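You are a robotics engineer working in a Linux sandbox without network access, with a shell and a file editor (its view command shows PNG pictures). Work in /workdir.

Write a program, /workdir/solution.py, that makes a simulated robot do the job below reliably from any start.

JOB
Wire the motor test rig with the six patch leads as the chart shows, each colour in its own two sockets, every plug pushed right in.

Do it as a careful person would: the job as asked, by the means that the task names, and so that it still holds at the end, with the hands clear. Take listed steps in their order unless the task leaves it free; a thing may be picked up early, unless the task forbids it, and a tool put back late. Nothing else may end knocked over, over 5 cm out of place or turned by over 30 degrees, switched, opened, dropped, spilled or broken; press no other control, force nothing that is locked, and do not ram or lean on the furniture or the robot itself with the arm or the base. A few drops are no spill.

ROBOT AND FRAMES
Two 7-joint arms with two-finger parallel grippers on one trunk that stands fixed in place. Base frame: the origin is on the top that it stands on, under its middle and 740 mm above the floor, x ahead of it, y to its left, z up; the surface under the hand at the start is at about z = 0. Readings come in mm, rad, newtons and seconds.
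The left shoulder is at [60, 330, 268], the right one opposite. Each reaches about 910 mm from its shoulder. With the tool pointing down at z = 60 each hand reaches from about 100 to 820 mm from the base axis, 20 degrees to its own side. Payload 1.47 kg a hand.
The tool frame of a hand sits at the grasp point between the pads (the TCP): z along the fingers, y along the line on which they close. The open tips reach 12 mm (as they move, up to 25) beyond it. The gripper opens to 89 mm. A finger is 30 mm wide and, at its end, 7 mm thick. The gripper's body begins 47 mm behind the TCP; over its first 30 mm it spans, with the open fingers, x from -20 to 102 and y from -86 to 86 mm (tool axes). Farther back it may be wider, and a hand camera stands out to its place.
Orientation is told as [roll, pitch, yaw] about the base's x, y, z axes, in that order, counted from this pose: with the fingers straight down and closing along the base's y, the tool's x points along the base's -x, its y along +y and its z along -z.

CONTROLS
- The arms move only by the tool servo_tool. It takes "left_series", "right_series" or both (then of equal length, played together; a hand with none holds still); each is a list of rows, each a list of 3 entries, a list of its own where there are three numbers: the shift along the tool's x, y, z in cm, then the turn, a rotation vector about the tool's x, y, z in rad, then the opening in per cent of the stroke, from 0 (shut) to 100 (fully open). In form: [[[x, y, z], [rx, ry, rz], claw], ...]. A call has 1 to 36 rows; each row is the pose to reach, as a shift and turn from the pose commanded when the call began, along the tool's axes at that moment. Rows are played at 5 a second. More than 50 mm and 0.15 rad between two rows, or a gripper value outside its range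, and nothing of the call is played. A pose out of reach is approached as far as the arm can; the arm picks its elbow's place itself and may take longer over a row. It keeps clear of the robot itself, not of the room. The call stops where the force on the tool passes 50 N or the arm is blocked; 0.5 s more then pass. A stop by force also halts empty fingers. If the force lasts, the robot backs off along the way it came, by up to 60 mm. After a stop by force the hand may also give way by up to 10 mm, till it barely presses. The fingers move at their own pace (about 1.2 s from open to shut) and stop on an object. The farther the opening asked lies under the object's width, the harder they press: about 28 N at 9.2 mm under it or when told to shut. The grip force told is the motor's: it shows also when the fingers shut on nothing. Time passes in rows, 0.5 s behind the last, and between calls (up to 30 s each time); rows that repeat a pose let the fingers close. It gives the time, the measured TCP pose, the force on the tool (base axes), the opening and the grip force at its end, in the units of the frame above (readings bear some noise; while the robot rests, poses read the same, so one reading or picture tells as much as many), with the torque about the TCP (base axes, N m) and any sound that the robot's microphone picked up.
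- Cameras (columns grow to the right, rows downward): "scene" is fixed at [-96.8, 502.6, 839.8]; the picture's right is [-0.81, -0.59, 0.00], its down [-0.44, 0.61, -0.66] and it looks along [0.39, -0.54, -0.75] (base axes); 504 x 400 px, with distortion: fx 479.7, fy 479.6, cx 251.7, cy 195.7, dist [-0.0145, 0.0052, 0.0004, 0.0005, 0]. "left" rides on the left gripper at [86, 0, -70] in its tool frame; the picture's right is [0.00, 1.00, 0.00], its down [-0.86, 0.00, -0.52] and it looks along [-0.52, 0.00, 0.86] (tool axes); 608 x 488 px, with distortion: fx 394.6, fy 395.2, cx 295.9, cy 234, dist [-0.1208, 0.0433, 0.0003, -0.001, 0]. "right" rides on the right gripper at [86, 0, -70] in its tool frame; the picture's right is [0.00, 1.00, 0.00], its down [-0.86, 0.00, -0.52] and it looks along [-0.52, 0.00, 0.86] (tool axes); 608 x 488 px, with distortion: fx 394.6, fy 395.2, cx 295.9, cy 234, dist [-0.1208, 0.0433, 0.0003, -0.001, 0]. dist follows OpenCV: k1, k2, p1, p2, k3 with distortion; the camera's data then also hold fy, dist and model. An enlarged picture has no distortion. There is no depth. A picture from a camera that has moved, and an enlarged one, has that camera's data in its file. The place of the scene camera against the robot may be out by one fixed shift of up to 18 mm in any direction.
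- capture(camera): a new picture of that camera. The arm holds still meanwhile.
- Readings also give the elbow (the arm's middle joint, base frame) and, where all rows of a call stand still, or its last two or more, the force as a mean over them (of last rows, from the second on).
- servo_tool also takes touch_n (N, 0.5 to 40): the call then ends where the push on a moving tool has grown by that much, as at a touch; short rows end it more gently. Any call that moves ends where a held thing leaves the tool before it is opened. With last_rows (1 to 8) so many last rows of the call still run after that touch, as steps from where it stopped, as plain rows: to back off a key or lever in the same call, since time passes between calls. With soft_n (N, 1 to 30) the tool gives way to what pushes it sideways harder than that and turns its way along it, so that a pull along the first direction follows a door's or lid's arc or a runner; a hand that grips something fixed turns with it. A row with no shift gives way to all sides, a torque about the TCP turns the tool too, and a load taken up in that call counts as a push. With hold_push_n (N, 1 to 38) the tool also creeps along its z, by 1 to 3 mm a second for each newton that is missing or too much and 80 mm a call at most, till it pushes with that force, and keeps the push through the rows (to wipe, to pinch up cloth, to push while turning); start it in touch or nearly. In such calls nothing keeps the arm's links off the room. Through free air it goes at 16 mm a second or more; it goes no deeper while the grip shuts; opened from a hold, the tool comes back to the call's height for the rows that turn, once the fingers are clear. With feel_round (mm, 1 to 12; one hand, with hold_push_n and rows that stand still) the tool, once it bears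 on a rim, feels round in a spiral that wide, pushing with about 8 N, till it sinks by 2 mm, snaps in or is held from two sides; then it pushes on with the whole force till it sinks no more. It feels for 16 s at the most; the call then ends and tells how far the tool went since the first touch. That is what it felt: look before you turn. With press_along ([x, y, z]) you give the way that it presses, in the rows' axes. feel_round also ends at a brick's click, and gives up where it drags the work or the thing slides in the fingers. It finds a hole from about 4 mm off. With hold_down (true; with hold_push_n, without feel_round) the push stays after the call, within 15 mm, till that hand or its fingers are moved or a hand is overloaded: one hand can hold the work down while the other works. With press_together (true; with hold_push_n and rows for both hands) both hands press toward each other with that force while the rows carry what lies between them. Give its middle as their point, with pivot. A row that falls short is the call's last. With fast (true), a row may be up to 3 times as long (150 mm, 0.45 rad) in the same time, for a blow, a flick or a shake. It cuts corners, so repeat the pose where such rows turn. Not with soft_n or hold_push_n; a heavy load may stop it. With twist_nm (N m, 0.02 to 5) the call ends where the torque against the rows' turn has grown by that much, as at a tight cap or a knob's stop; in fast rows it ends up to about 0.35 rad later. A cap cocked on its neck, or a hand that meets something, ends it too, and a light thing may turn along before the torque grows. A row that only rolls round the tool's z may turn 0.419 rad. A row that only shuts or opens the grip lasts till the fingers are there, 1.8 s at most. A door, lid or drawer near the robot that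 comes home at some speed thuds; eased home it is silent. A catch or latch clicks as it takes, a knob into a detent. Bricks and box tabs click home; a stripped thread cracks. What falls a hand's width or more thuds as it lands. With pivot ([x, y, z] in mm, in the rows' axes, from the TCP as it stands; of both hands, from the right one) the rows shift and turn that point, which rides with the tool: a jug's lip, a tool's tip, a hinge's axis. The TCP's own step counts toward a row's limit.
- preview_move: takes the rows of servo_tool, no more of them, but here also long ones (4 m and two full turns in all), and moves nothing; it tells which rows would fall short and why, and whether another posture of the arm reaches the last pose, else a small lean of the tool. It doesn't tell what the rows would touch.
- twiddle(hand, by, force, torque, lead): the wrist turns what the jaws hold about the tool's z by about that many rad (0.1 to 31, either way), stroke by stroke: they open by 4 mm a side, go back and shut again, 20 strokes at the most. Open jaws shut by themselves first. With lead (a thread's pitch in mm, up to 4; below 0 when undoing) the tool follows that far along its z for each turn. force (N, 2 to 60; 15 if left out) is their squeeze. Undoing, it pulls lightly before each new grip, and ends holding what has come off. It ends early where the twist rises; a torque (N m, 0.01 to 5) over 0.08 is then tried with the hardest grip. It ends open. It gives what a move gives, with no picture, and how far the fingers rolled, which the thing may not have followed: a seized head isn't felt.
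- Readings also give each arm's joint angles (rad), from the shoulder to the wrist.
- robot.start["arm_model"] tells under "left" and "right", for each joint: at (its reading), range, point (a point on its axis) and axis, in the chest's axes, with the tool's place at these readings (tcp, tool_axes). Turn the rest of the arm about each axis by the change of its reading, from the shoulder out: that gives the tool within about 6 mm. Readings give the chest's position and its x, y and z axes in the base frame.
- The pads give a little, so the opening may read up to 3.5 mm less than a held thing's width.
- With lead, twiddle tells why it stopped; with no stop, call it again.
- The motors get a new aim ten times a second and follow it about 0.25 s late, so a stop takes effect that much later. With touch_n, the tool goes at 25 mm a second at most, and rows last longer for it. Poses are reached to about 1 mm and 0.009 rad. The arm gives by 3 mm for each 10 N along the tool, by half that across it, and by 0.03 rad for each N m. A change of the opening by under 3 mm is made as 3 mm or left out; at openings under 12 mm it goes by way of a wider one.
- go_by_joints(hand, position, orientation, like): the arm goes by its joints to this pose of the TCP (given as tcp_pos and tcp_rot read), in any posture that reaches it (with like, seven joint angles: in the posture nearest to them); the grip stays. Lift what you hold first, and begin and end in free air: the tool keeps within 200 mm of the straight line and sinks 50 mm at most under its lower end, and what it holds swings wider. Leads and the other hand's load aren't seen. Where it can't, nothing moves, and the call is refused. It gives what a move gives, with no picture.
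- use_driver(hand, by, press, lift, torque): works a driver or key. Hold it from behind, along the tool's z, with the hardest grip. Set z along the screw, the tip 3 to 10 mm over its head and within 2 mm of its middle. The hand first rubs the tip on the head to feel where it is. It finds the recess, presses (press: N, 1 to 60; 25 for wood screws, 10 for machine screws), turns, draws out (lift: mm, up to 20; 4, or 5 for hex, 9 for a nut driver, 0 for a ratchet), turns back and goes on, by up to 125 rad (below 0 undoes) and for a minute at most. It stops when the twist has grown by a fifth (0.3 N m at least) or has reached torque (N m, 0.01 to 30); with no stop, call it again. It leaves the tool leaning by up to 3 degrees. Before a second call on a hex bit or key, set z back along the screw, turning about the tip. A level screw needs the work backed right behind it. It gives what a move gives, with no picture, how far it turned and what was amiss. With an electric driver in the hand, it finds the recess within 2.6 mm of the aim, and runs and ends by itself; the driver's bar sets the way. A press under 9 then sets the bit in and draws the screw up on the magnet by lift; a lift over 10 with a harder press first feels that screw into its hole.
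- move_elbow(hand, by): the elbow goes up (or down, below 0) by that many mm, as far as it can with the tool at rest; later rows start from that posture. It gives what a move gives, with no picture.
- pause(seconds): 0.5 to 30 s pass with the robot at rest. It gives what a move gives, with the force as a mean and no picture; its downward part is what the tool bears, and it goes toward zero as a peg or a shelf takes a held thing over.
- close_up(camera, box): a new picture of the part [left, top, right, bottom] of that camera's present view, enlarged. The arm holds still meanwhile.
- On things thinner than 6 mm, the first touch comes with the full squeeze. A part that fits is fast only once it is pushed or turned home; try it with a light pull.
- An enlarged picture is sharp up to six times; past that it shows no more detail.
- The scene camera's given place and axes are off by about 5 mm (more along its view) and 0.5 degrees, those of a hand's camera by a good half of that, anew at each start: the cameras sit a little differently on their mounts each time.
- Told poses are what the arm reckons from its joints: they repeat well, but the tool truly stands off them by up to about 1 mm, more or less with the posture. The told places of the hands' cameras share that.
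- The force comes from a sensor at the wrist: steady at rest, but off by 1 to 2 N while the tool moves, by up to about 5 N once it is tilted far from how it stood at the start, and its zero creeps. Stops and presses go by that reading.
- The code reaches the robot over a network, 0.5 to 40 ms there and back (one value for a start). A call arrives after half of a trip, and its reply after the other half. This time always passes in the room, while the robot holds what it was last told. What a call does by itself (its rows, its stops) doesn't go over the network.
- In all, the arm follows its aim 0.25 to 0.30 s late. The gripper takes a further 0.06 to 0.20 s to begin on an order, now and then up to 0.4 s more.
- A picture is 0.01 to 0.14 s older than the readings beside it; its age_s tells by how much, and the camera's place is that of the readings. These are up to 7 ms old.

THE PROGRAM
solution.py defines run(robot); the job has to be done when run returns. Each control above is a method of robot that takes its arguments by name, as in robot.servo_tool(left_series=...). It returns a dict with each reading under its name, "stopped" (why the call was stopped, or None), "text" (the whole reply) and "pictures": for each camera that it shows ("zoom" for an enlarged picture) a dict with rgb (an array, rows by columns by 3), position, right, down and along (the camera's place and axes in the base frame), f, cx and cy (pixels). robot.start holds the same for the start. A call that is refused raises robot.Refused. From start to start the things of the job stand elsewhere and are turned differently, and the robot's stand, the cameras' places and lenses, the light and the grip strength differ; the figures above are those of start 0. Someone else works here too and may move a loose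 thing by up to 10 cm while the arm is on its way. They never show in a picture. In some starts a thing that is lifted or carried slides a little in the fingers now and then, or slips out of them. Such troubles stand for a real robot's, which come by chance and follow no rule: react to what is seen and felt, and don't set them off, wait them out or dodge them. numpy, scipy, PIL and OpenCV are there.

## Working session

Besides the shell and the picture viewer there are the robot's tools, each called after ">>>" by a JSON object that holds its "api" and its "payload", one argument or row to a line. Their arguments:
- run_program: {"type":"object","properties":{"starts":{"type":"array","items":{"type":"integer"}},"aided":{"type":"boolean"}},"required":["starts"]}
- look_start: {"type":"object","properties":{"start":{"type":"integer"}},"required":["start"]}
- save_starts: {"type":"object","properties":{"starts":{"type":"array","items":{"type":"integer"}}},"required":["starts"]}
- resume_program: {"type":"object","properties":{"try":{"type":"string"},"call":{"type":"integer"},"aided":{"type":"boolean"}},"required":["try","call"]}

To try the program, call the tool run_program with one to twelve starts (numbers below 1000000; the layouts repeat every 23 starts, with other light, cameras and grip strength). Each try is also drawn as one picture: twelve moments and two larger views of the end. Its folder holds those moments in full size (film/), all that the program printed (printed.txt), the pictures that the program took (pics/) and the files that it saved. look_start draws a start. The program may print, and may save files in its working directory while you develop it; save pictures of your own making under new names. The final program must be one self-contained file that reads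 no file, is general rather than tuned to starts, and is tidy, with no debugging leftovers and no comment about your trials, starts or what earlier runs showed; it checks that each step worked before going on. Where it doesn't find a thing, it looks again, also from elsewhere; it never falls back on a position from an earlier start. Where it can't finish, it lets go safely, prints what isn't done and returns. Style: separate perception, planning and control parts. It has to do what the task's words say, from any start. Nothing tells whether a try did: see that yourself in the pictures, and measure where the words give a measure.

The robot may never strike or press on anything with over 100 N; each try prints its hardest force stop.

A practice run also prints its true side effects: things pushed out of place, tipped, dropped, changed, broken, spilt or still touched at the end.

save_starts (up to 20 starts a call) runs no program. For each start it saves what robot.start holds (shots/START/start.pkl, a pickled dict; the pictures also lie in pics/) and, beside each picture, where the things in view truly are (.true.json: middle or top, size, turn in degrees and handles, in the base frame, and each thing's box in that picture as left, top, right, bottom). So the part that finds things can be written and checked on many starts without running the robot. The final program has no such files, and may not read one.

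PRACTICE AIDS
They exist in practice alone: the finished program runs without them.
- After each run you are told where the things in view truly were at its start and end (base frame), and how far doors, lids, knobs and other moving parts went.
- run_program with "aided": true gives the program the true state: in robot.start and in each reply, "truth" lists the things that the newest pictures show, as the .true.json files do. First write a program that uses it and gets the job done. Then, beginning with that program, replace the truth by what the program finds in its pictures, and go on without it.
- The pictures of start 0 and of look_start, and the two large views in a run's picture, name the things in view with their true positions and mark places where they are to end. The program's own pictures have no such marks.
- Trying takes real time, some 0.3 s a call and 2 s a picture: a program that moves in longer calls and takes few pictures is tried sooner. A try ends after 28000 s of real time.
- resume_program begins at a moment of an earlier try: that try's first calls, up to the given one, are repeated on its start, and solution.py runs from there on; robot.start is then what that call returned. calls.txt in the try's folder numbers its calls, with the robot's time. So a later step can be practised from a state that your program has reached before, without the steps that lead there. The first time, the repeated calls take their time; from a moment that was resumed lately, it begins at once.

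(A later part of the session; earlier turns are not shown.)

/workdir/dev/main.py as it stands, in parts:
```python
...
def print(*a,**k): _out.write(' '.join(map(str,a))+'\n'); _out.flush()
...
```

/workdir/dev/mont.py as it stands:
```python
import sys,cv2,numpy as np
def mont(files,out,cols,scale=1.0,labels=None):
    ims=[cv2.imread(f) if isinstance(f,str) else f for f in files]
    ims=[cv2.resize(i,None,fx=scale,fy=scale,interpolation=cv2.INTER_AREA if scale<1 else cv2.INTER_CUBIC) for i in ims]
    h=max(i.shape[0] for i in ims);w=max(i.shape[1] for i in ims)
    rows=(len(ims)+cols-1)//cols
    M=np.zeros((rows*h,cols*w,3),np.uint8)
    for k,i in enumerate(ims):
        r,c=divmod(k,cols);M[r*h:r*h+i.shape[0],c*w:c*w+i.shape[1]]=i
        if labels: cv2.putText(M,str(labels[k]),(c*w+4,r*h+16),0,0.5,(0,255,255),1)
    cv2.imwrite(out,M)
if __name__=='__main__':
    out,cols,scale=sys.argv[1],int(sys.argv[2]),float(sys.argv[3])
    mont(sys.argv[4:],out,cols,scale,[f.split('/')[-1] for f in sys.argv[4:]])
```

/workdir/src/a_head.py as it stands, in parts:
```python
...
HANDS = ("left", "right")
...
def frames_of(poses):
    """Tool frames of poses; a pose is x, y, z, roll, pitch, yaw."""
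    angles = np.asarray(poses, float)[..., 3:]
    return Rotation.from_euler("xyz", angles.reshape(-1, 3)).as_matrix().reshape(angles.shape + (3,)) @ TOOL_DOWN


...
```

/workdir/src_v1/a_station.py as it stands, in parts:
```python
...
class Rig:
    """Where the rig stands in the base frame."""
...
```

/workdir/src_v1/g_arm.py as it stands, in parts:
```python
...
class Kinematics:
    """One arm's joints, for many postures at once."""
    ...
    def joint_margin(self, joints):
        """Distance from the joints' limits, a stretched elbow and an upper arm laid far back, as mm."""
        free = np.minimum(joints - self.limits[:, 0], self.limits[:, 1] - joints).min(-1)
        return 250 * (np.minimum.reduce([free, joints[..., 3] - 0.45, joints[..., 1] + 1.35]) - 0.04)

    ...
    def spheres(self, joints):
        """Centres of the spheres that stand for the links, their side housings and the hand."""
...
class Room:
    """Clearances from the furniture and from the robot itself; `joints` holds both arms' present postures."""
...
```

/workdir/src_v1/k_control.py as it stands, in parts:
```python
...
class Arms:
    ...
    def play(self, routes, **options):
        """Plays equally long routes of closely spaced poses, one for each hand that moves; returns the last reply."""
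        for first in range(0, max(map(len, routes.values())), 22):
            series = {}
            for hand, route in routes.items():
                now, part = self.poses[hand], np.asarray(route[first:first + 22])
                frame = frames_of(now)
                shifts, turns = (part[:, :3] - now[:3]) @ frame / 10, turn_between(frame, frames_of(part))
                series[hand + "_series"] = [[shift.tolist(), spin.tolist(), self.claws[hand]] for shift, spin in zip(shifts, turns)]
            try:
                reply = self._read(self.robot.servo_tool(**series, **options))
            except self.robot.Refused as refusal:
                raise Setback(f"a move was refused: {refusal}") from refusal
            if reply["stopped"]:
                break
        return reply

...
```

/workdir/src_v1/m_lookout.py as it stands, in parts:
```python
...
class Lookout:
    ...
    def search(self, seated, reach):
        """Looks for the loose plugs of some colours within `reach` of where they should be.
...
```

```bash
cd /workdir; cat src/m_lookout.py; cat dev/main.py dev/lim.py dev/mk.sh dev/dbg.py dev/show.py dev/ctx.py
```

```text
# ======================================================================
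# Control: looking for the plugs, and measuring them
# ======================================================================

class Lookout:
    """Knows where the loose plugs were last seen, and which lead lay across which."""

    def __init__(self, cell):
        self.cell = cell
        spots = cell.rig.to_base(lifted(grid(np.arange(-320, 390, 40), np.arange(-500, 500, 40)), 0))
        spots = lifted(spots, cell.rig.height(spots))
        self.spots = spots[[cell.room.is_open_ground(spot + 400 * UP, spot + 5 * UP) for spot in spots]]
        racks = cell.rig.to_base(lifted(grid(np.linspace(-120, 120, 5), [-304, 304]), RACK_Z))
        self.hints = {colour: racks for colour in COLOURS}
        self.plugs = {colour: [] for colour in COLOURS}
        self.crossings, self.phantoms = set(), []

    def urgency(self, seated, reach):
        """For each spot, how far it is from where a plug that is still missing should be; inf if none can be there."""
        distances = np.full(len(self.spots), np.inf)
        for colour, partners in seated.items():
            known = partners + [plug for plug in self.plugs[colour] if plug.score > SURE_SCORE]
            if len(known) < 2:
                here = cKDTree(self.hints[colour][:, :2]).query(self.spots[:, :2])[0]
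                if known:
                    here[np.linalg.norm((self.spots - known[0].origin)[:, :2], axis=1) > LEAD_LENGTH + 10] = np.inf
                distances = np.minimum(distances, here)
        return np.where(distances < reach, distances, np.inf)

    def candidates(self, view, colours):
        """The plugs that a view seems to show, but for those that a closer look has not borne out."""
        return [(colour, plug) for colour, plug in find_plugs(view, self.cell.room, colours)
                if plug.score > (0.48 if colour in GREYS else 0.35)
                and not any(c == colour and np.linalg.norm((place - plug.middle)[:2]) < 10 for c, place in self.phantoms)]

    def note(self, view, seated):
        """Adds what a view shows to what is known."""
        for colour, plug in self.candidates(view, list(seated)):
            if all(13 < np.linalg.norm((plug.middle - partner.middle)[:2]) < 235 for partner in seated[colour]):
                plugs = sorted(self.plugs[colour] + [plug], key=lambda p: -p.score)
                self.plugs[colour] = [p for i, p in enumerate(plugs)
                                      if all(np.linalg.norm((p.middle - q.middle)[:2]) > 13 for q in plugs[:i])][:3]
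        self.crossings |= crossing_leads(view, self.cell.room, list(seated))

    def search(self, seated, reach):
        """Looks for the loose plugs of some colours within `reach` of where they should be.

        `seated` lists for each of these colours its plug that is home, if any."""
        arms, unseen = self.cell.arms, np.ones(len(self.spots), bool)
        for colour in seated:
            self.forget(colour)
        while np.isfinite(urgency := np.where(unseen, self.urgency(seated, reach), np.inf)).any():
            first = urgency.argmin()
            group = (np.linalg.norm(self.spots - self.spots[first], axis=1) < 300) & (urgency < urgency[first] + 95)
            unseen[first] = False
            try:
                hand = self.cell.aim_camera(self.spots[group], 380.0)
            except Setback:
                continue
            pose, eye = arms.poses[hand][None], arms.camera(hand).position
            shown = in_picture(pose, self.spots)[0] & ~self.cell.room.robot_hides(hand, arms.joints[hand][None], eye[None], self.spots)[0]
            unseen[first] = shown[first]
            unseen &= shown | (np.linalg.norm(self.spots - self.spots[first], axis=1) > 45)
            while np.isfinite(urgency := np.where(unseen & shown, self.urgency(seated, reach), np.inf)).any():
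                first = urgency.argmin()
                near = (np.linalg.norm(self.spots - self.spots[first], axis=1) < 110) & (urgency < urgency[first] + 95)
                view = arms.enlarged(hand, self.spots[near].mean(0), 112.0)
                self.note(view, seated)
                unseen &= ~(shown & view.contains(view.project(self.spots), 50))
                unseen[first] = False
        for colour, partners in seated.items():
            plugs = self.plugs[colour]
            self.plugs[colour] = [p for p in plugs if np.linalg.norm(p.origin - plugs[0].origin) < 235][:2 - len(partners)]
            if plugs:
                self.hints[colour] = np.array([plug.middle for plug in self.plugs[colour]])
        debug("search", " | ".join(c + "".join(" (%d,%d,%d)%.2f" % (*self.cell.rig.to_local(p.origin), p.score) for p in self.plugs[c]) for c in seated), [a + ">" + b for a, b in self.crossings if a in seated])

    def forget(self, colour):
        self.plugs[colour] = []
        self.crossings = {pair for pair in self.crossings if colour not in pair}

    def close_views(self, place, count):
        """Enlarged views of a place: one from above, the others from different sides."""
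        views = []
        for _ in range(count):
            try:
                views.append(self.cell.arms.enlarged(self.cell.aim_camera(place, 210.0, unlike=views), place, 48.0))
            except Setback:
                if len(views) < 2:
                    raise
        return views

    def measure(self, colour, rough):
        """The exact pose of a plug that was seen, and the leads round it."""
        views = self.close_views(rough.middle, 3)
        salient, possible = zip(*(lead_maps(view, view.px_per_mm(rough.middle)) for view in views))
        middle = triangulate(views, [maps[colour] for maps in salient], rough.middle)
        middles = np.vstack([middle, middle + 3 * np.eye(3), middle - 3 * np.eye(3), rough.middle])
        plug = fit_plug(views, [maps[colour] for maps in possible], middles, 10)
        debug("measure", colour, plug=plug, views=views, rig=self.cell.rig)
        if plug.score < 0.3:
            self.phantoms.append((colour, rough.middle))
        return settled(plug, self.cell.rig), Clutter(views, self.cell.rig, plug.middle, colour, plug)

    def measure_standing(self, colour, socket, count=3):
        """The exact pose of the plug in a socket, with a low score if there is none; and the leads round it."""
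        middle = socket + 14 * UP
        views = self.close_views(middle, count)
        possible = [lead_maps(view, view.px_per_mm(middle))[1][colour] for view in views]
        plug = StandingPlugFitter(views, possible, middle).fit(socket)
        debug("standing", colour, plug=plug, views=views, rig=self.cell.rig)
        return plug, Clutter(views, self.cell.rig, middle, colour, plug)

    def measure_hanging(self, colour, holder, anchor, aside):
        """The plug and the cable that hang from a point of a tool, as they are once that has turned them before the
        other hand's camera. That looks from its own side, or `aside` rad from there."""
        cell, arms, hand = self.cell, self.cell.arms, other_hand(holder)
        top = carried(arms.poses[holder], anchor[None])[0]
        near = top - (HANG - 25) * UP
        toward = unit(level(heading(near - arms.kinematics[hand].shoulder) + aside) - 0.6 * UP)
        cell.go_to_best(hand, *look_choices(cell.room, hand, near + grid([-40, 40], [-40, 40], [-45, 45]), 310.0, toward))
        turns = plan_turns(cell.room, holder, arms.poses[holder], top)
        if turns is None:
            raise Setback(f"the {holder} hand can't turn the lead")
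        shots = []
        for pose in turns:
            arms.reach_through(holder, [pose])
            arms.wait(1.0)
            shots.append((arms.enlarged(hand, near, 105.0), arms.poses[holder]))
        views = [view.moved(*motion(pose, arms.poses[holder])) for view, pose in shots]
        plug, cable = find_hanging(views, colour, carried(arms.poses[holder], anchor[None])[0])
        debug("hanging", colour, (plug.middle - top).round(), plug=plug, views=views, rig=cell.rig, dump=(colour, [(v.position, v.axes) for v in views], carried(arms.poses[holder], anchor[None])[0]))
        if plug.score < 0.42:
            raise Setback(f"no plug is to be seen on the hanging {colour} lead")
        return plug, cable

    def others(self, plug):
        """The loose plugs but for one."""
        return [p for plugs in self.plugs.values() for p in plugs
                if p.score > SURE_SCORE and np.linalg.norm((p.middle - plug.middle)[:2]) > 8]
import traceback, sys, types, io, os
_sol=sys.modules['sol']=types.ModuleType('sol')
for _k,_v in list(globals().items()):
    if isinstance(_v,type) and _v.__module__==Plug.__module__ and _v is not Plug: _v.__module__='sol'; setattr(_sol,_k,_v)
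Plug.__module__='sol'; _sol.Plug=Plug
class _P(pickle.Pickler):
    def persistent_id(s,o): return 'robot' if isinstance(o,(Recorder,View)) else None
def _dump(name,obj):
    try:
        with open(f'{name}{len(_R[0].log)-1:04d}.pkl','wb') as f: _P(f).dump(obj)
    except Exception as e: print('dump failed',e)
_R=[None]; _n=[0]; _out=open('dbg.txt','w')
def print(*a,**k): _out.write(' '.join(map(str,a))+'\n'); _out.flush()
def debug(*a, plug=None, views=(), rig=None, dump=None):
    r=_R[0]; extra=''
    if dump is not None: _dump(a[0],dump)
    if plug is None and len(views):
        _n[0]+=1; cv2.imwrite(f'd{_n[0]:03d}_{a[0]}.jpg',cv2.resize(views[0].rgb[...,::-1],(400,320),interpolation=cv2.INTER_AREA)); extra=f'd{_n[0]:03d}'
    if plug is not None:
        _n[0]+=1; ims=[]
        for v in views:
            im=v.rgb[...,::-1].copy(); _,uv,n,l,parts=PlugFitter.outline(PlugFitter.__new__(PlugFitter),v,plug.origin[None],plug.frame[None],1.0)
            for p,w in zip(uv[0],l[0]):
                if w>0: cv2.circle(im,(int(round(p[0])),int(round(p[1]))),2,(0,255,0),-1)
            ims.append(cv2.resize(im,(400,320),interpolation=cv2.INTER_AREA))
        cv2.imwrite(f'd{_n[0]:03d}_{a[0]}.jpg',np.hstack(ims))
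        extra=f"d{_n[0]:03d} at {rig.to_local(plug.origin).round(1)} tilt {np.degrees(plug.tilt):.0f} boot {np.degrees(np.arcsin(plug.boot[2])):.0f} score {plug.score:.2f}"
    print(f"[{len(r.log)-1} {r.clock():.0f}s]",*[np.round(x,2) if isinstance(x,np.ndarray) else x for x in a],extra)
Recorder.clock=lambda s: next(e[2]['clock'] for e in s.log[::-1] if not isinstance(e[2],str) and 'clock' in e[2])
_enl=Arms.enlarged
def _e(s,*a): s.last_view=_enl(s,*a); return s.last_view
Arms.enlarged=_e
def _timed(name):
    f=globals()[name]
    def g(*a,**k):
        _dump(name,a); t=time.process_time(); o=f(*a,**k); t=time.process_time()-t
        if t>6: debug('slow',name,round(t))
        return o
    globals()[name]=g
for _k in ('plan_catch','plan_descent','plan_lift'): _timed(_k)
_st=Job.step
def _s(s): return _st(s) if _R[0].clock()<LIMIT else False
Job.step=_s
def run(robot):
    r=_R[0]=Recorder(robot); job=None; t0=time.time()
    try:
        job=Job(r); job.prepare()
        pickle.dump((job.cell.rig.place,{h:c.errors for h,c in job.arms.calibrations.items()}),open('cal2.pkl','wb'))
        job.wire()
        for h in HANDS: job.cell.park(h)
    except BaseException: print(traceback.format_exc()[-900:])
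    end=f'END {len(job.home) if job else None} checked {len(job.checked) if job else None} sim {round(r.clock())} real {round(time.time()-t0)} cpu {round(time.process_time())}'
    print(end); sys.stdout.write(end+'\n'); r.save()
LIMIT=1700
VERBOSE=False
#!/bin/bash
cd /workdir; cat src/*.py dev/rec.py "$@" > solution.py; python3 -m py_compile solution.py && echo built
import pickle,glob,time,sys,os
sys.path.insert(0,'/workdir/dev')
from mont import mont
for _f in sorted(glob.glob('/workdir/src/*.py')): exec(compile(open(_f).read(),_f,'exec'))
np.set_printoptions(precision=2,suppress=True,linewidth=200)
def draw_plug(view,plug,im=None,col=(0,255,0)):
    im=view.rgb[...,::-1].copy() if im is None else im
    _,uv,n,l,parts=PlugFitter.outline(PlugFitter.__new__(PlugFitter),view,plug.origin[None],plug.frame[None],1.0)
    for p,w in zip(uv[0],l[0]):
        if w>0: cv2.circle(im,(int(round(p[0])),int(round(p[1]))),1,col,-1)
    return im
def load_run(d):
    """The recorder's log with the pixels put back (lazily)."""
    log=pickle.load(open(d+'/log.pkl','rb')); files=sorted(f for f in glob.glob(d+'/pics/*.png') if not f.split('/')[-1].startswith('000_'))
    k=0
    for name,kw,o in log:
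        if isinstance(o,str): continue
        for c,p in o['pictures'].items():
            if name=='start': p['file']=f'{d}/pics/000_{c}.png'
            elif k<len(files): p['file']=files[k]; k+=1
    return log
def pic(entry):
    p=dict(list(entry[2]['pictures'].values())[0]); p['rgb']=cv2.imread(p['file'])[...,::-1].copy(); return p
def run_views(d):
    """Calibrated views of a recorded run: rig, {log index: View}, log."""
    log=load_run(d); K={h:Kinematics(log[0][2],h) for h in HANDS}; q={}; at={}
    for i,e in enumerate(log):
        if isinstance(e[2],str): continue
        for h in HANDS:
            if h+'_joint angles' in e[2]: q[h]=np.array(e[2][h+'_joint angles'])
        if e[0] in('capture','close_up') and e[1]['camera'] in HANDS: at[i]=(e[1]['camera'],q[e[1]['camera']])
    if not os.path.exists(d+'/cal2.pkl'):
        place=pickle.load(open(d+'/cal.pkl','rb'))[0]; rig=Rig(*place); looks=[]
        for i,(h,j) in at.items():
            if log[i][0]=='capture':
                p=pic(log[i]); seen=sight_sockets(View(p),rig)
                if len(seen)>=5: looks.append((h,j,p,seen))
        rig,cal,mis=calibrate(looks,rig,K); pickle.dump((rig.place,{h:c.errors for h,c in cal.items()}),open(d+'/cal2.pkl','wb')); print(d,rig.place,round(mis,2),len(looks))
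    place,err=pickle.load(open(d+'/cal2.pkl','rb')); cal={h:Calibration(K[h],err[h]) for h in HANDS}
    def view(i): v=cal[at[i][0]].view(pic(log[i]),at[i][1]); v.hand,v.joints=at[i]; return v
    return Rig(*place),view,log
def run_room(d):
    rig,view,log=run_views(d); K={h:Kinematics(log[0][2],h) for h in HANDS}; room=Room(rig,K,{h:np.array(log[0][2][h+'_joint angles']) for h in HANDS})
    marks=pickle.load(open(d+'/cal.pkl','rb'))[2]
    room.chart=locate_chart(view([m for m in marks if m[1]=='chart'][0][0]),rig)[0]
    return room,view,log,marks
def tcentre(p): return p.origin+4*p.boot+5*p.pin
import types
sys.modules['sol']=types.ModuleType('sol'); sys.modules['sol'].__dict__.update(globals())
def debug(*a,**k): pass
def plain_room(xy,d='/workdir/runs/029_start12'):
    st=pickle.load(open(d+'/log.pkl','rb'))[0][2]; K={h:Kinematics(st,h) for h in HANDS}
    room=Room(Rig(xy[0],xy[1],0),K,{h:np.array(st[h+'_joint angles']) for h in HANDS})
    room.chart=Chart(room.rig.to_base([147.,0,0]),0)
    for h in HANDS:
        j,c=parking_choices(room,h); room.joints[h]=j[c.argmin()]
    return room
LAYOUTS=[(330,-15),(330,-65),(330,-115),(280,-115),(280,-165),(330,-215),(280,-265),(330,-315)]
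WIRING={'red':('+12 V','IN'),'black':('0 V','GROUND'),'white':('PULSE','SPEED'),'yellow':('POWER','OUT'),'blue':('OUT A','PLUS'),'green':('OUT B','MINUS')}
def fake_job(xy):
    room=plain_room(xy); cell=Cell.__new__(Cell); cell.room=room; cell.parked=set(HANDS); cell.rng=np.random.default_rng(0)
    cell.arms=types.SimpleNamespace(kinematics=room.kinematics,joints=room.joints)
    j=Job.__new__(Job); j.cell=cell; j.arms=cell.arms; j.wiring=WIRING; j.lookout=Lookout(cell); j.seated={}; j.standing={}; j.failed_grasps=[]; j.failed_landings=[]; j.tries=dict.fromkeys(COLOURS,0)
    return j
class _U(pickle.Unpickler):
    def persistent_load(s,p): return None
def undump(f): return _U(open(f,'rb')).load()
import sys,re,os
d='/workdir/runs/'+sys.argv[1]; f=d+'/dbg.txt' if os.path.exists(d+'/dbg.txt') else d+'/printed.txt'
lo=int(sys.argv[2]) if len(sys.argv)>2 else 0; hi=int(sys.argv[3]) if len(sys.argv)>3 else 10**9
n=t=0;out=''
for l in open(f):
    l=l.rstrip(); m=re.match(r'\[(\d+) (\d+)s\] (.*)',l)
    if m: n=int(m[1]); t=m[2]; l=m[3]
    if not lo<=n<=hi or re.match(r' *push|drift|\.|swing|$',l): continue
    l=re.sub(r'(?<![\d.])(-?\d{2,})\.\d*',r'\1',l); l=re.sub(r'\[ +','[',re.sub(' +',' ',l)).replace(' ]',']').replace(' score ',' s').replace(' tilt ',' t').replace(' boot ',' b').replace(' at ',' ')
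    k=l.split()[0]
    if k in('inspect','nearer','hanging'): l=re.sub(r'(\d\.\d)\d',r'\1',re.sub(r'(d\d+) \[.*?\]',r'\1',l)[:-5])+l[-5:]
    if k in('lift','catch'): l=re.sub(r'(\.\d)\d',r'\1',re.sub(r'\[.*?\]','',l,count=1))
    if k=='grasps': l='g'+(re.findall(r'[\d.]+',l.split(']')[0])+['-'])[0]
    if k=='depth': l='dep '+l.split()[1]
    if k=='shut': l='sh '+l.split()[1]
    if k=='search': l=re.sub(r'\((-?\d+),(-?\d+),-?\d+\)0',r'\1,\2 ',l).replace("'",'')
    out+=(f'\n{n}/{t}s ' if k in('search','hanging','standing','measure','calib','Setback:','END','Traceback') else '; ')+l[:260]
print(out)
import sys,subprocess,re
run,pat=sys.argv[1:3]; b,a=int(sys.argv[3]),int(sys.argv[4])
for k in sys.argv[5:]:
    t=subprocess.run(['python3','dev/show.py',f'{run}_start{k}'],capture_output=True,text=True).stdout.replace('\n',' ¶'); last=-999
    for m in re.finditer(pat,t):
        if m.start()>last+a: print(f'{k}: ..'+t[max(m.start()-b,0):m.end()+a]); last=m.start()
```

```bash
cd /workdir; python3 dev/ctx.py 034 'short: None' 2 0 1 3 9 14 15 20 | cut -c1-260 | head -90
```

```text
1: ..d short: None
3: ..d short: None
3: ..d short: None
3: ..d short: None
9: ..d short: None
14: ..d short: None
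14: ..d short: None
15: ..d short: None
20: ..d short: None
```

```bash
cd /workdir; cat > dev/sf.py <<'E'
import sys,re
from dbg import *
run=sys.argv[1]
for k in sys.argv[2:]:
    d=f'/workdir/runs/{run}_start{k}'; log=pickle.load(open(d+'/log.pkl','rb')); K={h:Kinematics(log[0][2],h) for h in HANDS}
    place,err=pickle.load(open(d+'/cal2.pkl','rb'))
    for i,(n,kw,o) in enumerate(log):
        if n=='servo_tool' and not isinstance(o,str) and re.search('short|near|clear|reach',o['text']) and not kw.get('touch_n'):
            q={h:np.array(o[h+'_joint angles']) for h in HANDS if h+'_joint angles' in o}
            if len(q)<2:
                for e in log[i::-1]:
                    for h in HANDS:
                        if h not in q and not isinstance(e[2],str) and h+'_joint angles' in e[2]: q[h]=np.array(e[2][h+'_joint angles'])
            room=Room(Rig(*place),K,q)
            a,b=(K[h].spheres(q[h][None])[0] for h in HANDS); D=np.linalg.norm(a[:,None]-b,axis=-1)-Kinematics.LINK_RADII[:,None]-Kinematics.LINK_RADII
            t=re.sub(r'(left|right)_\w+( angles)?: (\[.*?\]|[-\d.]+)|chest.*|clock: [\d.]+','',o['text'])
            print(k,i,[x[0] for x in kw],'apart',round(D.min()),np.unravel_index(D.argmin(),D.shape),[round(float(K[h].joint_margin(q[h]))) for h in HANDS],' '.join(t.split())[:330])
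E
cd dev; python3 sf.py 034 1 3 9 14 15 20 2>&1 | sed 's/np.int64//g' | head -40
```

```text
3 530 ['l'] apart 114 ((7), (1)) [-3, 215] left hand out of reach, approached as far as the arm can: row 5 (row 5: the arm is stretched; short by 7.0 mm and 0.105 rad) left joints allow a turn about the tool's z of: [6.109, 0.0]
3 535 ['l'] apart 124 ((7), (1)) [-26, 215] left hand out of reach, approached as far as the arm can: row 3 (row 3: joint 7 at its end (1 is at the shoulder); short by 18.0 mm and 0.0 rad) left joints allow a turn about the tool's z of: [6.109, 0.0]
```

```bash
cd /workdir; grep -n -B3 "short: None" runs/034_start{1,3,9,14,15,20}/dbg.txt | cut -c1-200 | sed 's/runs.034_//; s/.dbg.txt//' | head -60
```

```text
start1-44-[304 506s] stood 5.6 
start1-45-Setback: the pin didn't go into the socket
start1-46-[305 507s] descent 0.4 15 1 
start1:47:Setback: the left hand fell 8 mm and 0.02 rad short: None
--
start3-83-[491 868s] nearer [-1.33 -1.53 -1.69] 3 d023 at [ 39.5  -3.1 276.4] tilt 118 boot 49 score 0.52
start3-84-[493 872s] shut 12.5 
start3-85-[493 872s] descent 3.3 11 1 
start3:86:Setback: the left hand fell 6 mm and 0.01 rad short: None
start3-87-[499 891s] descent 3.2 6 1 
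start3:88:Setback: the left hand fell 5 mm and 0.00 rad short: None
--
start3-92-[516 917s] IN blue PLUS 
start3-93-Setback: the right arm has no way to get there
start3-94-[528 942s] inspect 3.2 [-10.89   5.71] d024 at [-36.8 -56.8 103.9] tilt 31 boot 31 score 0.40
start3:95:Setback: the left hand fell 14 mm and 0.10 rad short: None
--
start9-87-[506 797s] descent 2.1 12 1 
start9-88-[513 816s] depth 5.7 of 13.0 
start9-89-[519 821s] stood 8.3 
start9:90:Setback: the left hand fell 5 mm and 0.02 rad short: None
--
start14-209-[938 1392s] nearer [-0.36 -3.96 -0.71] 2 d033 at [ 35.8 245.9 275.5] tilt 96 boot 84 score 0.77
start14-210-[940 1395s] shut 11.7 
start14-211-[940 1395s] descent 3.1 3 1 
start14:212:Setback: the left hand fell 4 mm and 0.01 rad short: None
start14-213-[946 1414s] descent 3.4 6 2 
start14:214:Setback: the right hand fell 4 mm and 0.01 rad short: None
--
start15-32-[215 360s] nearer [-1.27  0.45 -0.97] 1 d010 at [ 89.5 196.2 276. ] tilt 84 boot 67 score 0.72
start15-33-[217 364s] shut 11.6 
start15-34-[217 364s] descent 2.5 14 1 
start15:35:Setback: the left hand fell 10 mm and 0.03 rad short: None
--
start20-42-[292 477s] depth -0.4 of 14.5 
start20-43-[293 482s] feel 9.0 [ 2.01 -0.33] [-3.6  4.  -1. ] 
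start20-44-[299 487s] stood 9.0 
start20:45:Setback: the left hand fell 7 mm and 0.01 rad short: None
```

```bash
cd /workdir; cat > dev/sf2.py <<'E'
import sys,re
from dbg import *
run=sys.argv[1]
for k in sys.argv[2:]:
    d=f'/workdir/runs/{run}_start{k}'; log=pickle.load(open(d+'/log.pkl','rb')); K={h:Kinematics(log[0][2],h) for h in HANDS}
    place,err=pickle.load(open(d+'/cal2.pkl','rb')); st={}; last=0
    for i,(n,kw,o) in enumerate(log):
        if isinstance(o,str): continue
        before=dict(st); st.update(o)
        if n=='servo_tool' and not kw.get('touch_n') and not kw.get('hold_push_n'):
            for h in HANDS:
                if h+'_series' in kw:
                    p0=np.r_[before[h+'_tcp_pos'],before[h+'_tcp_rot']]; row=kw[h+'_series'][-1]
                    aim=p0[:3]+frames_of(p0)@np.array(row[0])*10; miss=np.array(o[h+'_tcp_pos'])-aim
                    if np.linalg.norm(miss)>3.5:
                        q={g:np.array(st[g+'_joint angles']) for g in HANDS}
                        a,b=(K[g].spheres(q[g][None])[0] for g in HANDS); D=np.linalg.norm(a[:,None]-b,axis=-1)-Kinematics.LINK_RADII[:,None]-Kinematics.LINK_RADII
                        dq=np.abs(q[h]-before[h+'_joint angles'])
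                        print(k,i,h,len(kw),'rows',len(kw[h+'_series']),'dt',round(o['clock']-before['clock'],1),'miss',miss.round(),'F',np.round(np.array(o[h+'_ft_force'])),'apart',round(D.min()),'q',q[h].round(1),'dq',dq.round(1),o['stopped'])
E
cd dev; python3 sf2.py 034 1 3 9 14 15 20 2>&1 | sed 's/np.int64//g' | cut -c1-230 | head -40
```

```text
1 180 left 1 rows 1 dt 0.7 miss [-2.  2. -3.] F [-0. -0.  1.] apart 170 q [-0.4 -0.3  1.5  2.5  0.5  0.7  1.3] dq [0. 0. 0. 0. 0. 0. 0.] None
1 183 left 1 rows 1 dt 1.6 miss [-2.  1. -6.] F [-0. -0.  0.] apart 171 q [-0.4 -0.3  1.5  2.5  0.5  0.7  1.2] dq [0. 0. 0. 0. 0. 0. 0.] None
1 194 left 1 rows 1 dt 0.8 miss [-2.  2. -3.] F [ 0. -1.  3.] apart 274 q [-0.1 -0.7  0.9  2.9  0.7  0.9  0.8] dq [0. 0. 0. 0. 0. 0. 0.] None
1 198 left 1 rows 1 dt 0.8 miss [-1.  2. -6.] F [-0. -1.  1.] apart 275 q [-0.  -0.7  0.9  2.9  0.7  0.9  0.8] dq [0. 0. 0. 0. 0. 0. 0.] None
1 295 right 2 rows 14 dt 3.4 miss [-1.  3.  2.] F [-3. 10.  1.] apart 48 q [ 0.7  0.  -0.3  2.3  0.4  1.4 -2.7] dq [0.1 0.5 0.3 0.3 0.5 0.6 0. ] None
1 300 right 1 rows 1 dt 0.8 miss [-2.  3.  2.] F [-3. 10. 11.] apart 43 q [ 0.6  0.1 -0.3  2.3  0.4  1.2 -2.9] dq [0. 0. 0. 0. 0. 0. 0.] None
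1 303 right 1 rows 1 dt 0.7 miss [-1. -2. -3.] F [-5. 12.  8.] apart 45 q [ 0.6  0.1 -0.3  2.3  0.4  1.2 -2.9] dq [0. 0. 0. 0. 0. 0. 0.] None
1 305 right 1 rows 4 dt 1.4 miss [-0. -4. -3.] F [-3.  6.  1.] apart 50 q [ 0.6  0.1 -0.3  2.3  0.3  1.3 -2.8] dq [0.  0.1 0.  0.  0.  0.1 0.1] None
1 306 left 2 rows 7 dt 4.5 miss [ 4. -5.  5.] F [  7. -16.   0.] apart 83 q [ 2.2 -0.5 -1.3  2.6  1.8  0.2 -2.1] dq [0. 0. 0. 0. 0. 0. 0.] None
1 306 right 2 rows 7 dt 4.5 miss [-5.  5. -2.] F [-7. 15. -0.] apart 83 q [ 0.5  0.  -0.4  2.3  0.5  1.4 -2.6] dq [0.1 0.1 0.1 0.  0.1 0.1 0.1] None
1 308 left 2 rows 7 dt 1.8 miss [-3.  9. -8.] F [-0. -1. -1.] apart 131 q [ 2.2 -0.4 -1.3  2.6  1.9  0.2 -2.1] dq [0. 0. 0. 0. 0. 0. 0.] stopped in row 7 (left hand): the held thing left the tool; the commanded pose is now the mea
1 308 right 2 rows 7 dt 1.8 miss [ 7. -8.  9.] F [-1. -1. -0.] apart 131 q [ 0.4  0.  -0.5  2.3  0.7  1.4 -2.5] dq [0.1 0.  0.  0.  0.1 0.  0. ] stopped in row 7 (left hand): the held thing left the tool; the commanded pose is now
1 384 right 1 rows 1 dt 0.8 miss [-1. -1. -3.] F [0. 2. 4.] apart 308 q [ 0.7 -0.3  0.3  2.8  0.1  0.6 -2.3] dq [0. 0. 0. 0. 0. 0. 0.] None
1 388 right 1 rows 1 dt 0.8 miss [-1. -0. -5.] F [-0.  2.  4.] apart 309 q [ 0.7 -0.3  0.3  2.8  0.1  0.6 -2.3] dq [0. 0. 0. 0. 0. 0. 0.] None
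1 401 right 1 rows 1 dt 0.7 miss [-2. -1. -6.] F [1. 0. 3.] apart 400 q [ 0.4 -0.4  0.2  2.8  0.1  0.6 -2.6] dq [0. 0. 0. 0. 0. 0. 0.] None
1 406 right 1 rows 1 dt 0.8 miss [-1. -0. -5.] F [0. 0. 2.] apart 401 q [ 0.4 -0.4  0.2  2.8  0.1  0.7 -2.6] dq [0. 0. 0. 0. 0. 0. 0.] None
1 502 right 1 rows 1 dt 0.9 miss [-1. -1. -4.] F [0. 0. 2.] apart 255 q [ 0.2  0.1  0.8  2.4 -0.2  0.7  2.7] dq [0. 0. 0. 0. 0. 0. 0.] None
1 505 right 1 rows 1 dt 0.7 miss [ 0.  0. -5.] F [1. 1. 4.] apart 255 q [ 0.2  0.1  0.8  2.4 -0.2  0.7  2.7] dq [0. 0. 0. 0. 0. 0. 0.] None
1 520 right 1 rows 1 dt 0.8 miss [1. 0. 3.] F [-3. -2.  7.] apart 367 q [ 0.1  0.   0.6  2.4 -0.   0.7  2.3] dq [0. 0. 0. 0. 0. 0. 0.] None
1 522 right 1 rows 1 dt 0.8 miss [-0.  1. -5.] F [1. 1. 2.] apart 366 q [ 0.1  0.   0.6  2.4 -0.   0.7  2.3] dq [0. 0. 0. 0. 0. 0. 0.] None
1 732 left 1 rows 1 dt 0.7 miss [-2.  1. -4.] F [ 0. -1.  3.] apart 245 q [-1.  -0.5  1.8  2.3  0.7  0.8  1.8] dq [0. 0. 0. 0. 0. 0. 0.] None
1 736 left 1 rows 1 dt 0.8 miss [-0.  0. -5.] F [ 2. -1.  2.] apart 243 q [-1.  -0.5  1.8  2.3  0.7  0.8  1.8] dq [0. 0. 0. 0. 0. 0. 0.] None
1 748 left 1 rows 1 dt 0.8 miss [-2.  1. -3.] F [ 2. -2.  2.] apart 307 q [-0.6 -0.4  1.2  2.6  0.6  0.7  1.7] dq [0. 0. 0. 0. 0. 0. 0.] None
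1 752 left 1 rows 1 dt 0.8 miss [-2.  0. -6.] F [ 1. -1.  0.] apart 305 q [-0.6 -0.4  1.2  2.6  0.6  0.7  1.7] dq [0. 0. 0. 0. 0. 0. 0.] None
1 928 left 1 rows 1 dt 0.8 miss [-1.  1. -3.] F [ 2. -2.  2.] apart 218 q [ 0.1 -0.3  1.   2.7  0.4  0.7 -2.4] dq [0. 0. 0. 0. 0. 0. 0.] None
1 932 left 1 rows 1 dt 0.8 miss [-0.  1. -6.] F [ 2. -2.  2.] apart 218 q [ 0.1 -0.3  1.   2.7  0.4  0.7 -2.4] dq [0. 0. 0. 0. 0. 0. 0.] None
1 944 left 1 rows 1 dt 0.8 miss [-2.  1. -4.] F [ 2. -1.  2.] apart 302 q [ 0.1 -0.4  0.6  2.8  0.3  0.7 -2.7] dq [0. 0. 0. 0. 0. 0. 0.] None
1 949 left 1 rows 1 dt 0.8 miss [-1.  0. -5.] F [ 1. -1.  0.] apart 303 q [ 0.1 -0.4  0.6  2.8  0.4  0.7 -2.7] dq [0. 0. 0. 0. 0. 0. 0.] None
3 161 left 1 rows 1 dt 0.7 miss [-1.  1. -4.] F [ 2. -2.  3.] apart 241 q [ 0.5  0.2  0.3  2.2 -0.1  0.7  2.5] dq [0. 0. 0. 0. 0. 0. 0.] None
3 165 left 1 rows 1 dt 0.8 miss [-0.  0. -5.] F [ 2. -2.  4.] apart 241 q [ 0.5  0.2  0.3  2.2 -0.1  0.7  2.5] dq [0. 0. 0. 0. 0. 0. 0.] None
3 178 left 1 rows 1 dt 0.8 miss [-1.  1. -4.] F [ 2. -1.  3.] apart 290 q [ 0.2 -0.1  0.5  2.6  0.1  0.6  2.2] dq [0. 0. 0. 0. 0. 0. 0.] None
3 181 left 1 rows 1 dt 0.8 miss [ 1. -1.  3.] F [-4.  2.  9.] apart 290 q [ 0.2 -0.1  0.5  2.6  0.1  0.6  2.2] dq [0. 0. 0. 0. 0. 0. 0.] None
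3 183 left 1 rows 1 dt 0.8 miss [-1.  0. -5.] F [ 1. -2.  3.] apart 290 q [ 0.2 -0.1  0.5  2.6  0.1  0.6  2.2] dq [0. 0. 0. 0. 0. 0. 0.] None
3 499 left 1 rows 3 dt 1.2 miss [ 1. -1.  6.] F [-1.  2. 10.] apart 30 q [-1.2 -0.9  2.1  1.6  0.6  1.4  2.3] dq [0.  0.1 0.  0.  0.  0.1 0. ] None
3 500 left 2 rows 7 dt 3.8 miss [-0.  0. -5.] F [ 0.  0. -0.] apart 52 q [-1.2 -0.7  2.   1.7  0.5  1.3  1.9] dq [0.  0.2 0.1 0.1 0.1 0.1 0.4] None
3 530 left 1 rows 6 dt 1.8 miss [-3.  4. 13.] F [ 1. -0. -0.] apart 114 q [-1.9 -1.3  2.3  0.5  0.7  2.3  3. ] dq [0.6 0.5 0.3 1.1 0.  0.7 0.3] None
3 535 left 1 rows 6 dt 1.1 miss [ -0.   2. -71.] F [ 0. -0.  0.] apart 124 q [-1.9 -1.3  2.3  0.4  0.7  2.3  3. ] dq [0.1 0.  0.  0.1 0.  0.1 0. ] None
3 652 right 1 rows 1 dt 0.7 miss [-1. -1. -5.] F [1. 1. 3.] apart 296 q [-0.3 -0.5  1.1  2.7  0.7  0.8  2.3] dq [0. 0. 0. 0. 0. 0. 0.] None
3 656 right 1 rows 1 dt 0.7 miss [-1. -0. -6.] F [1. 1. 3.] apart 296 q [-0.3 -0.5  1.1  2.7  0.7  0.8  2.3] dq [0. 0. 0. 0. 0. 0. 0.] None
3 675 right 1 rows 1 dt 0.7 miss [ -3.  -3. -10.] F [ 2.  2. 10.] apart 389 q [ 0.1 -0.9  0.6  3.1  0.6  0.9  2.2] dq [0. 0. 0. 0. 0. 0. 0.] None
```

```bash
cd /workdir/dev; python3 sf2.py 034 3 9 14 15 20 2>&1 | sed 's/np.int64//g' | grep -v "rows 1 " | cut -c1-200 | head -30; cd ..; grep -c . runs/034_start5/calls.txt; grep -n "stopped" runs/034_start5/calls.txt | head -5 | cut -c1-300
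```

```text
3 499 left 1 rows 3 dt 1.2 miss [ 1. -1.  6.] F [-1.  2. 10.] apart 30 q [-1.2 -0.9  2.1  1.6  0.6  1.4  2.3] dq [0.  0.1 0.  0.  0.  0.1 0. ] None
3 500 left 2 rows 7 dt 3.8 miss [-0.  0. -5.] F [ 0.  0. -0.] apart 52 q [-1.2 -0.7  2.   1.7  0.5  1.3  1.9] dq [0.  0.2 0.1 0.1 0.1 0.1 0.4] None
3 530 left 1 rows 6 dt 1.8 miss [-3.  4. 13.] F [ 1. -0. -0.] apart 114 q [-1.9 -1.3  2.3  0.5  0.7  2.3  3. ] dq [0.6 0.5 0.3 1.1 0.  0.7 0.3] None
3 535 left 1 rows 6 dt 1.1 miss [ -0.   2. -71.] F [ 0. -0.  0.] apart 124 q [-1.9 -1.3  2.3  0.4  0.7  2.3  3. ] dq [0.1 0.  0.  0.1 0.  0.1 0. ] None
9 521 left 1 rows 6 dt 1.9 miss [ 0.  3. -4.] F [ 0. -2.  0.] apart 49 q [ 2.2 -0.8 -1.5  2.3  0.1  1.  -1.7] dq [0.2 0.1 0.4 0.  0.1 0.2 0.2] None
14 946 left 1 rows 3 dt 1.2 miss [ 1. -1.  4.] F [ 1. -6.  4.] apart 42 q [ 0.7  1.2  0.9  1.  -0.2  1.1 -1.4] dq [0.  0.  0.  0.  0.  0.1 0. ] None
14 947 left 2 rows 7 dt 3.1 miss [-1.  1. -4.] F [ 0. -0.  0.] apart 56 q [ 0.7  1.1  0.9  1.  -0.1  1.  -1.2] dq [0.1 0.1 0.  0.  0.1 0.1 0.2] None
14 947 right 2 rows 7 dt 3.1 miss [ 1. -3.  3.] F [-0.  0.  0.] apart 56 q [ 0.2 -0.7 -1.1  2.5 -0.3  1.3 -1.1] dq [0. 0. 0. 0. 0. 0. 0.] None
15 221 left 2 rows 21 dt 4.9 miss [-4. -9.  4.] F [ -2. -16.   1.] apart 47 q [ 0.3  0.3  0.8  2.  -0.2  0.9  2. ] dq [0.1 0.5 0.1 0.4 0.5 0.6 1.3] None
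15 221 right 2 rows 21 dt 4.9 miss [-3.  7. -2.] F [ 2. 17. -1.] apart 47 q [ 0.8 -0.9 -1.3  2.9 -0.   0.9 -1.8] dq [0.  0.  0.2 0.1 0.1 0.1 0.1] None
15 223 left 2 rows 7 dt 1.7 miss [ 4.  8. -4.] F [ 0. -0.  0.] apart 70 q [ 0.3  0.3  0.8  2.  -0.2  0.9  2. ] dq [0. 0. 0. 0. 0. 0. 0.] stopped in row 6 (right hand): the held thing left the tool; th
15 223 right 2 rows 7 dt 1.7 miss [ 3. -5.  9.] F [-0.  0.  0.] apart 70 q [ 0.7 -1.  -1.2  2.9 -0.   0.9 -1.7] dq [0. 0. 0. 0. 0. 0. 0.] stopped in row 6 (right hand): the held thing left the tool; t
20 301 left 1 rows 6 dt 1.9 miss [-5.  3. -3.] F [-0. -1. -1.] apart 38 q [ 0.5  0.4  0.7  1.8  0.6  1.1 -1.9] dq [0.1 0.2 0.1 0.  0.  0.2 0.2] None
1149
```

```bash
cd /workdir; cat > dev/stops.py <<'E'
import sys,re,pickle,collections
import numpy as np
run=sys.argv[1]
for k in sys.argv[2:]:
    log=pickle.load(open(f'/workdir/runs/{run}_start{k}/log.pkl','rb')); out=[]
    for i,(n,kw,o) in enumerate(log):
        if isinstance(o,str): out.append((i,n,'REFUSED '+o[:70])); continue
        s=o.get('stopped')
        if s and not (kw.get('touch_n') and 'touch' in s): out.append((i,n+str([x for x in kw if 'series' not in x and n=='servo_tool']),re.sub(r'[\d.]+','#',s)[:90]))
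    g=collections.defaultdict(list)
    for i,n,s in out: g[n,s].append(i)
    for (n,s),v in g.items(): print(k,n,s,v[:8],len(v))
E
python3 dev/stops.py 034 1 2 3 4 5 9 10 11 14 15 18 20
```

```text
1 servo_tool['touch_n'] stopped in row # (right hand): the force on the tool changed by as much as was asked; the  [140, 298, 366, 378, 394, 485, 497, 511] 13
1 servo_tool['hold_push_n', 'feel_round', 'press_along'] stopped in row # (right hand): it sank and bears again, or is held from two sides; the com [141] 1
1 servo_tool['touch_n'] stopped in row # (left hand): the force on the tool changed by as much as was asked; the c [161, 174, 188, 351, 470, 558, 714, 726] 14
1 servo_tool[] stopped in row # (left hand): the held thing left the tool; the commanded pose is now the  [308] 1
1 servo_tool['hold_push_n', 'feel_round', 'press_along'] stopped in row # (left hand): it sank and bears again, or is held from two sides; the comm [352, 471] 2
1 go_by_joints REFUSED it found no way there; nothing moved [617, 619, 620, 621, 622, 623, 624, 625] 59
1 go_by_joints[] stopped (left hand): the held thing left the tool; the commanded pose is now the measured  [1151] 1
2 servo_tool['touch_n'] stopped in row # (right hand): the force on the tool changed by as much as was asked; the  [108, 143, 221, 233, 253, 297, 330, 363] 16
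2 servo_tool['touch_n'] stopped in row # (left hand): the force on the tool changed by as much as was asked; the c [201, 428, 498, 531, 545, 665, 676, 694] 9
2 go_by_joints REFUSED it found no way there; nothing moved [600, 602, 603, 605, 606, 607] 6
2 servo_tool['hold_push_n', 'feel_round', 'press_along'] stopped in row # (left hand): it sank and bears again, or is held from two sides; the comm [1064] 1
2 servo_tool[] stopped in row # (right hand): the force on the tool passed its limit at # N (the readings [1080] 1
3 servo_tool['touch_n'] stopped in row # (right hand): the force on the tool changed by as much as was asked; the  [128, 306, 353, 507, 557, 639, 646, 662] 18
3 servo_tool['hold_push_n', 'feel_round', 'press_along'] stopped in row # (right hand): it sank and bears again, or is held from two sides; the com [129, 640] 2
3 servo_tool['touch_n'] stopped in row # (left hand): the force on the tool changed by as much as was asked; the c [142, 155, 172, 274, 531, 618, 830, 861] 9
3 servo_tool['hold_push_n', 'feel_round', 'press_along'] stopped in row # (left hand): it sank and bears again, or is held from two sides; the comm [143, 275, 831] 3
4 servo_tool['touch_n'] stopped in row # (left hand): the force on the tool changed by as much as was asked; the c [135, 165] 2
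4 servo_tool['touch_n'] stopped in row # (right hand): the force on the tool changed by as much as was asked; the  [150, 178, 196, 222, 271, 284, 313, 362] 42
4 servo_tool['hold_push_n', 'feel_round', 'press_along'] stopped in row # (right hand): it sank and bears again, or is held from two sides; the com [151, 363, 546, 718, 801, 1266, 1359] 7
4 servo_tool[] stopped in row # (right hand): the force on the tool passed its limit at # N (the readings [203, 207, 226, 230, 233, 293, 321, 386] 31
5 go_by_joints[] stopped (right hand): the arm was blocked (forearm on something outside); the commanded po [111] 1
5 servo_tool['touch_n'] stopped in row # (right hand): the force on the tool changed by as much as was asked; the  [142, 282, 295, 311, 401, 412, 429, 536] 14
5 servo_tool['touch_n'] stopped in row # (left hand): the force on the tool changed by as much as was asked; the c [161, 174, 189, 262, 385, 552, 597, 718] 19
5 servo_tool['hold_push_n', 'feel_round', 'press_along'] stopped in row # (right hand): it sank and bears again, or is held from two sides; the com [283] 1
5 servo_tool['hold_push_n', 'feel_round', 'press_along'] stopped in row # (left hand): it sank and bears again, or is held from two sides; the comm [386] 1
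5 servo_tool[] stopped in row # (left hand): the force on the tool passed its limit at # N (the readings  [914, 917, 921, 991, 994, 1018, 1023, 1088] 11
5 go_by_joints[] stopped (left hand): the held thing left the tool; the commanded pose is now the measured  [1149] 1
9 servo_tool['touch_n'] stopped in row # (right hand): the force on the tool changed by as much as was asked; the  [101, 174, 208, 224, 313, 324, 341, 424] 15
9 servo_tool['touch_n'] stopped in row # (left hand): the force on the tool changed by as much as was asked; the c [194, 292, 407, 513, 558, 691, 704, 721] 19
9 servo_tool['hold_push_n', 'feel_round', 'press_along'] stopped in row # (left hand): it sank and bears again, or is held from two sides; the comm [823] 1
10 go_by_joints REFUSED it found no way there; nothing moved [53, 55, 57, 59, 60, 61, 308] 7
10 servo_tool['touch_n'] stopped in row # (left hand): the force on the tool changed by as much as was asked; the c [174, 298, 574, 785, 895, 986, 1041, 1073] 8
10 servo_tool['touch_n'] stopped in row # (right hand): the force on the tool changed by as much as was asked; the  [213, 318, 329, 346, 419, 477, 538, 590] 18
10 servo_tool['hold_push_n', 'feel_round', 'press_along'] stopped in row # (left hand): it sank and bears again, or is held from two sides; the comm [299, 575] 2
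10 servo_tool[] stopped in row # (right hand): the held thing left the tool; the commanded pose is now the [388] 1
10 servo_tool['hold_push_n', 'feel_round', 'press_along'] stopped in row # (right hand): it sank and bears again, or is held from two sides; the com [591, 771, 918] 3
11 servo_tool['touch_n'] stopped in row # (right hand): the force on the tool changed by as much as was asked; the  [141, 282, 292, 308, 405, 412, 428, 518] 21
11 servo_tool['hold_push_n', 'feel_round', 'press_along'] stopped in row # (right hand): it sank and bears again, or is held from two sides; the com [142, 406, 659] 3
11 servo_tool['touch_n'] stopped in row # (left hand): the force on the tool changed by as much as was asked; the c [158, 170, 186, 266, 390, 497, 679, 741] 10
11 servo_tool['hold_push_n', 'feel_round', 'press_along'] stopped in row # (left hand): it sank and bears again, or is held from two sides; the comm [267, 391] 2
11 servo_tool[] stopped in row # (right hand): the force on the tool passed its limit at # N (the readings [1021, 1085] 2
14 servo_tool['touch_n'] stopped in row # (left hand): the force on the tool changed by as much as was asked; the c [132, 238, 367, 832, 972] 5
14 servo_tool['hold_push_n', 'feel_round', 'press_along'] stopped in row # (left hand): it sank and bears again, or is held from two sides; the comm [133, 833] 2
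14 servo_tool['touch_n'] stopped in row # (right hand): the force on the tool changed by as much as was asked; the  [149, 156, 171, 259, 268, 287, 390, 401] 19
14 servo_tool['hold_push_n', 'feel_round', 'press_along'] stopped in row # (right hand): it sank and bears again, or is held from two sides; the com [150, 851] 2
14 go_by_joints REFUSED it found no way there; nothing moved [460, 462, 464, 466, 468, 470, 472, 474] 80
14 servo_tool[] stopped in row # (right hand): the force on the tool passed its limit at # N (the readings [1009] 1
15 servo_tool['touch_n'] stopped in row # (left hand): the force on the tool changed by as much as was asked; the c [130, 279, 386, 482, 579, 697, 815, 915] 8
15 servo_tool['touch_n'] stopped in row # (right hand): the force on the tool changed by as much as was asked; the  [153, 264, 293, 308, 351, 410, 506, 602] 17
15 servo_tool['hold_push_n', 'feel_round', 'press_along'] stopped in row # (right hand): it sank and bears again, or is held from two sides; the com [154, 265] 2
15 servo_tool[] stopped in row # (right hand): the held thing left the tool; the commanded pose is now the [223] 1
15 servo_tool['hold_push_n', 'feel_round', 'press_along'] stopped in row # (left hand): it sank and bears again, or is held from two sides; the comm [816] 1
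15 go_by_joints REFUSED it found no way there; nothing moved [929] 1
18 servo_tool['touch_n'] stopped in row # (right hand): the force on the tool changed by as much as was asked; the  [131, 165, 180, 212, 272, 282, 298, 434] 20
18 servo_tool['touch_n'] stopped in row # (left hand): the force on the tool changed by as much as was asked; the c [150, 248, 416, 533, 676, 772] 6
18 servo_tool[] stopped in row # (left hand): the held thing left the tool; the commanded pose is now the  [375] 1
18 servo_tool['hold_push_n', 'feel_round', 'press_along'] stopped in row # (left hand): it sank and bears again, or is held from two sides; the comm [417] 1
18 servo_tool['hold_push_n', 'feel_round', 'press_along'] stopped in row # (right hand): it sank and bears again, or is held from two sides; the com [794] 1
20 servo_tool['touch_n'] stopped in row # (right hand): the force on the tool changed by as much as was asked; the  [100, 169, 203, 216, 361, 369, 384, 526] 20
20 servo_tool['touch_n'] stopped in row # (left hand): the force on the tool changed by as much as was asked; the c [189, 292, 338, 547, 675, 738, 792, 864] 9
20 servo_tool['hold_push_n', 'feel_round', 'press_along'] stopped in row # (left hand): it sank and bears again, or is held from two sides; the comm [293] 1
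20 servo_tool['hold_push_n', 'feel_round', 'press_along'] stopped in row # (right hand): it sank and bears again, or is held from two sides; the com [362, 527, 774] 3
```

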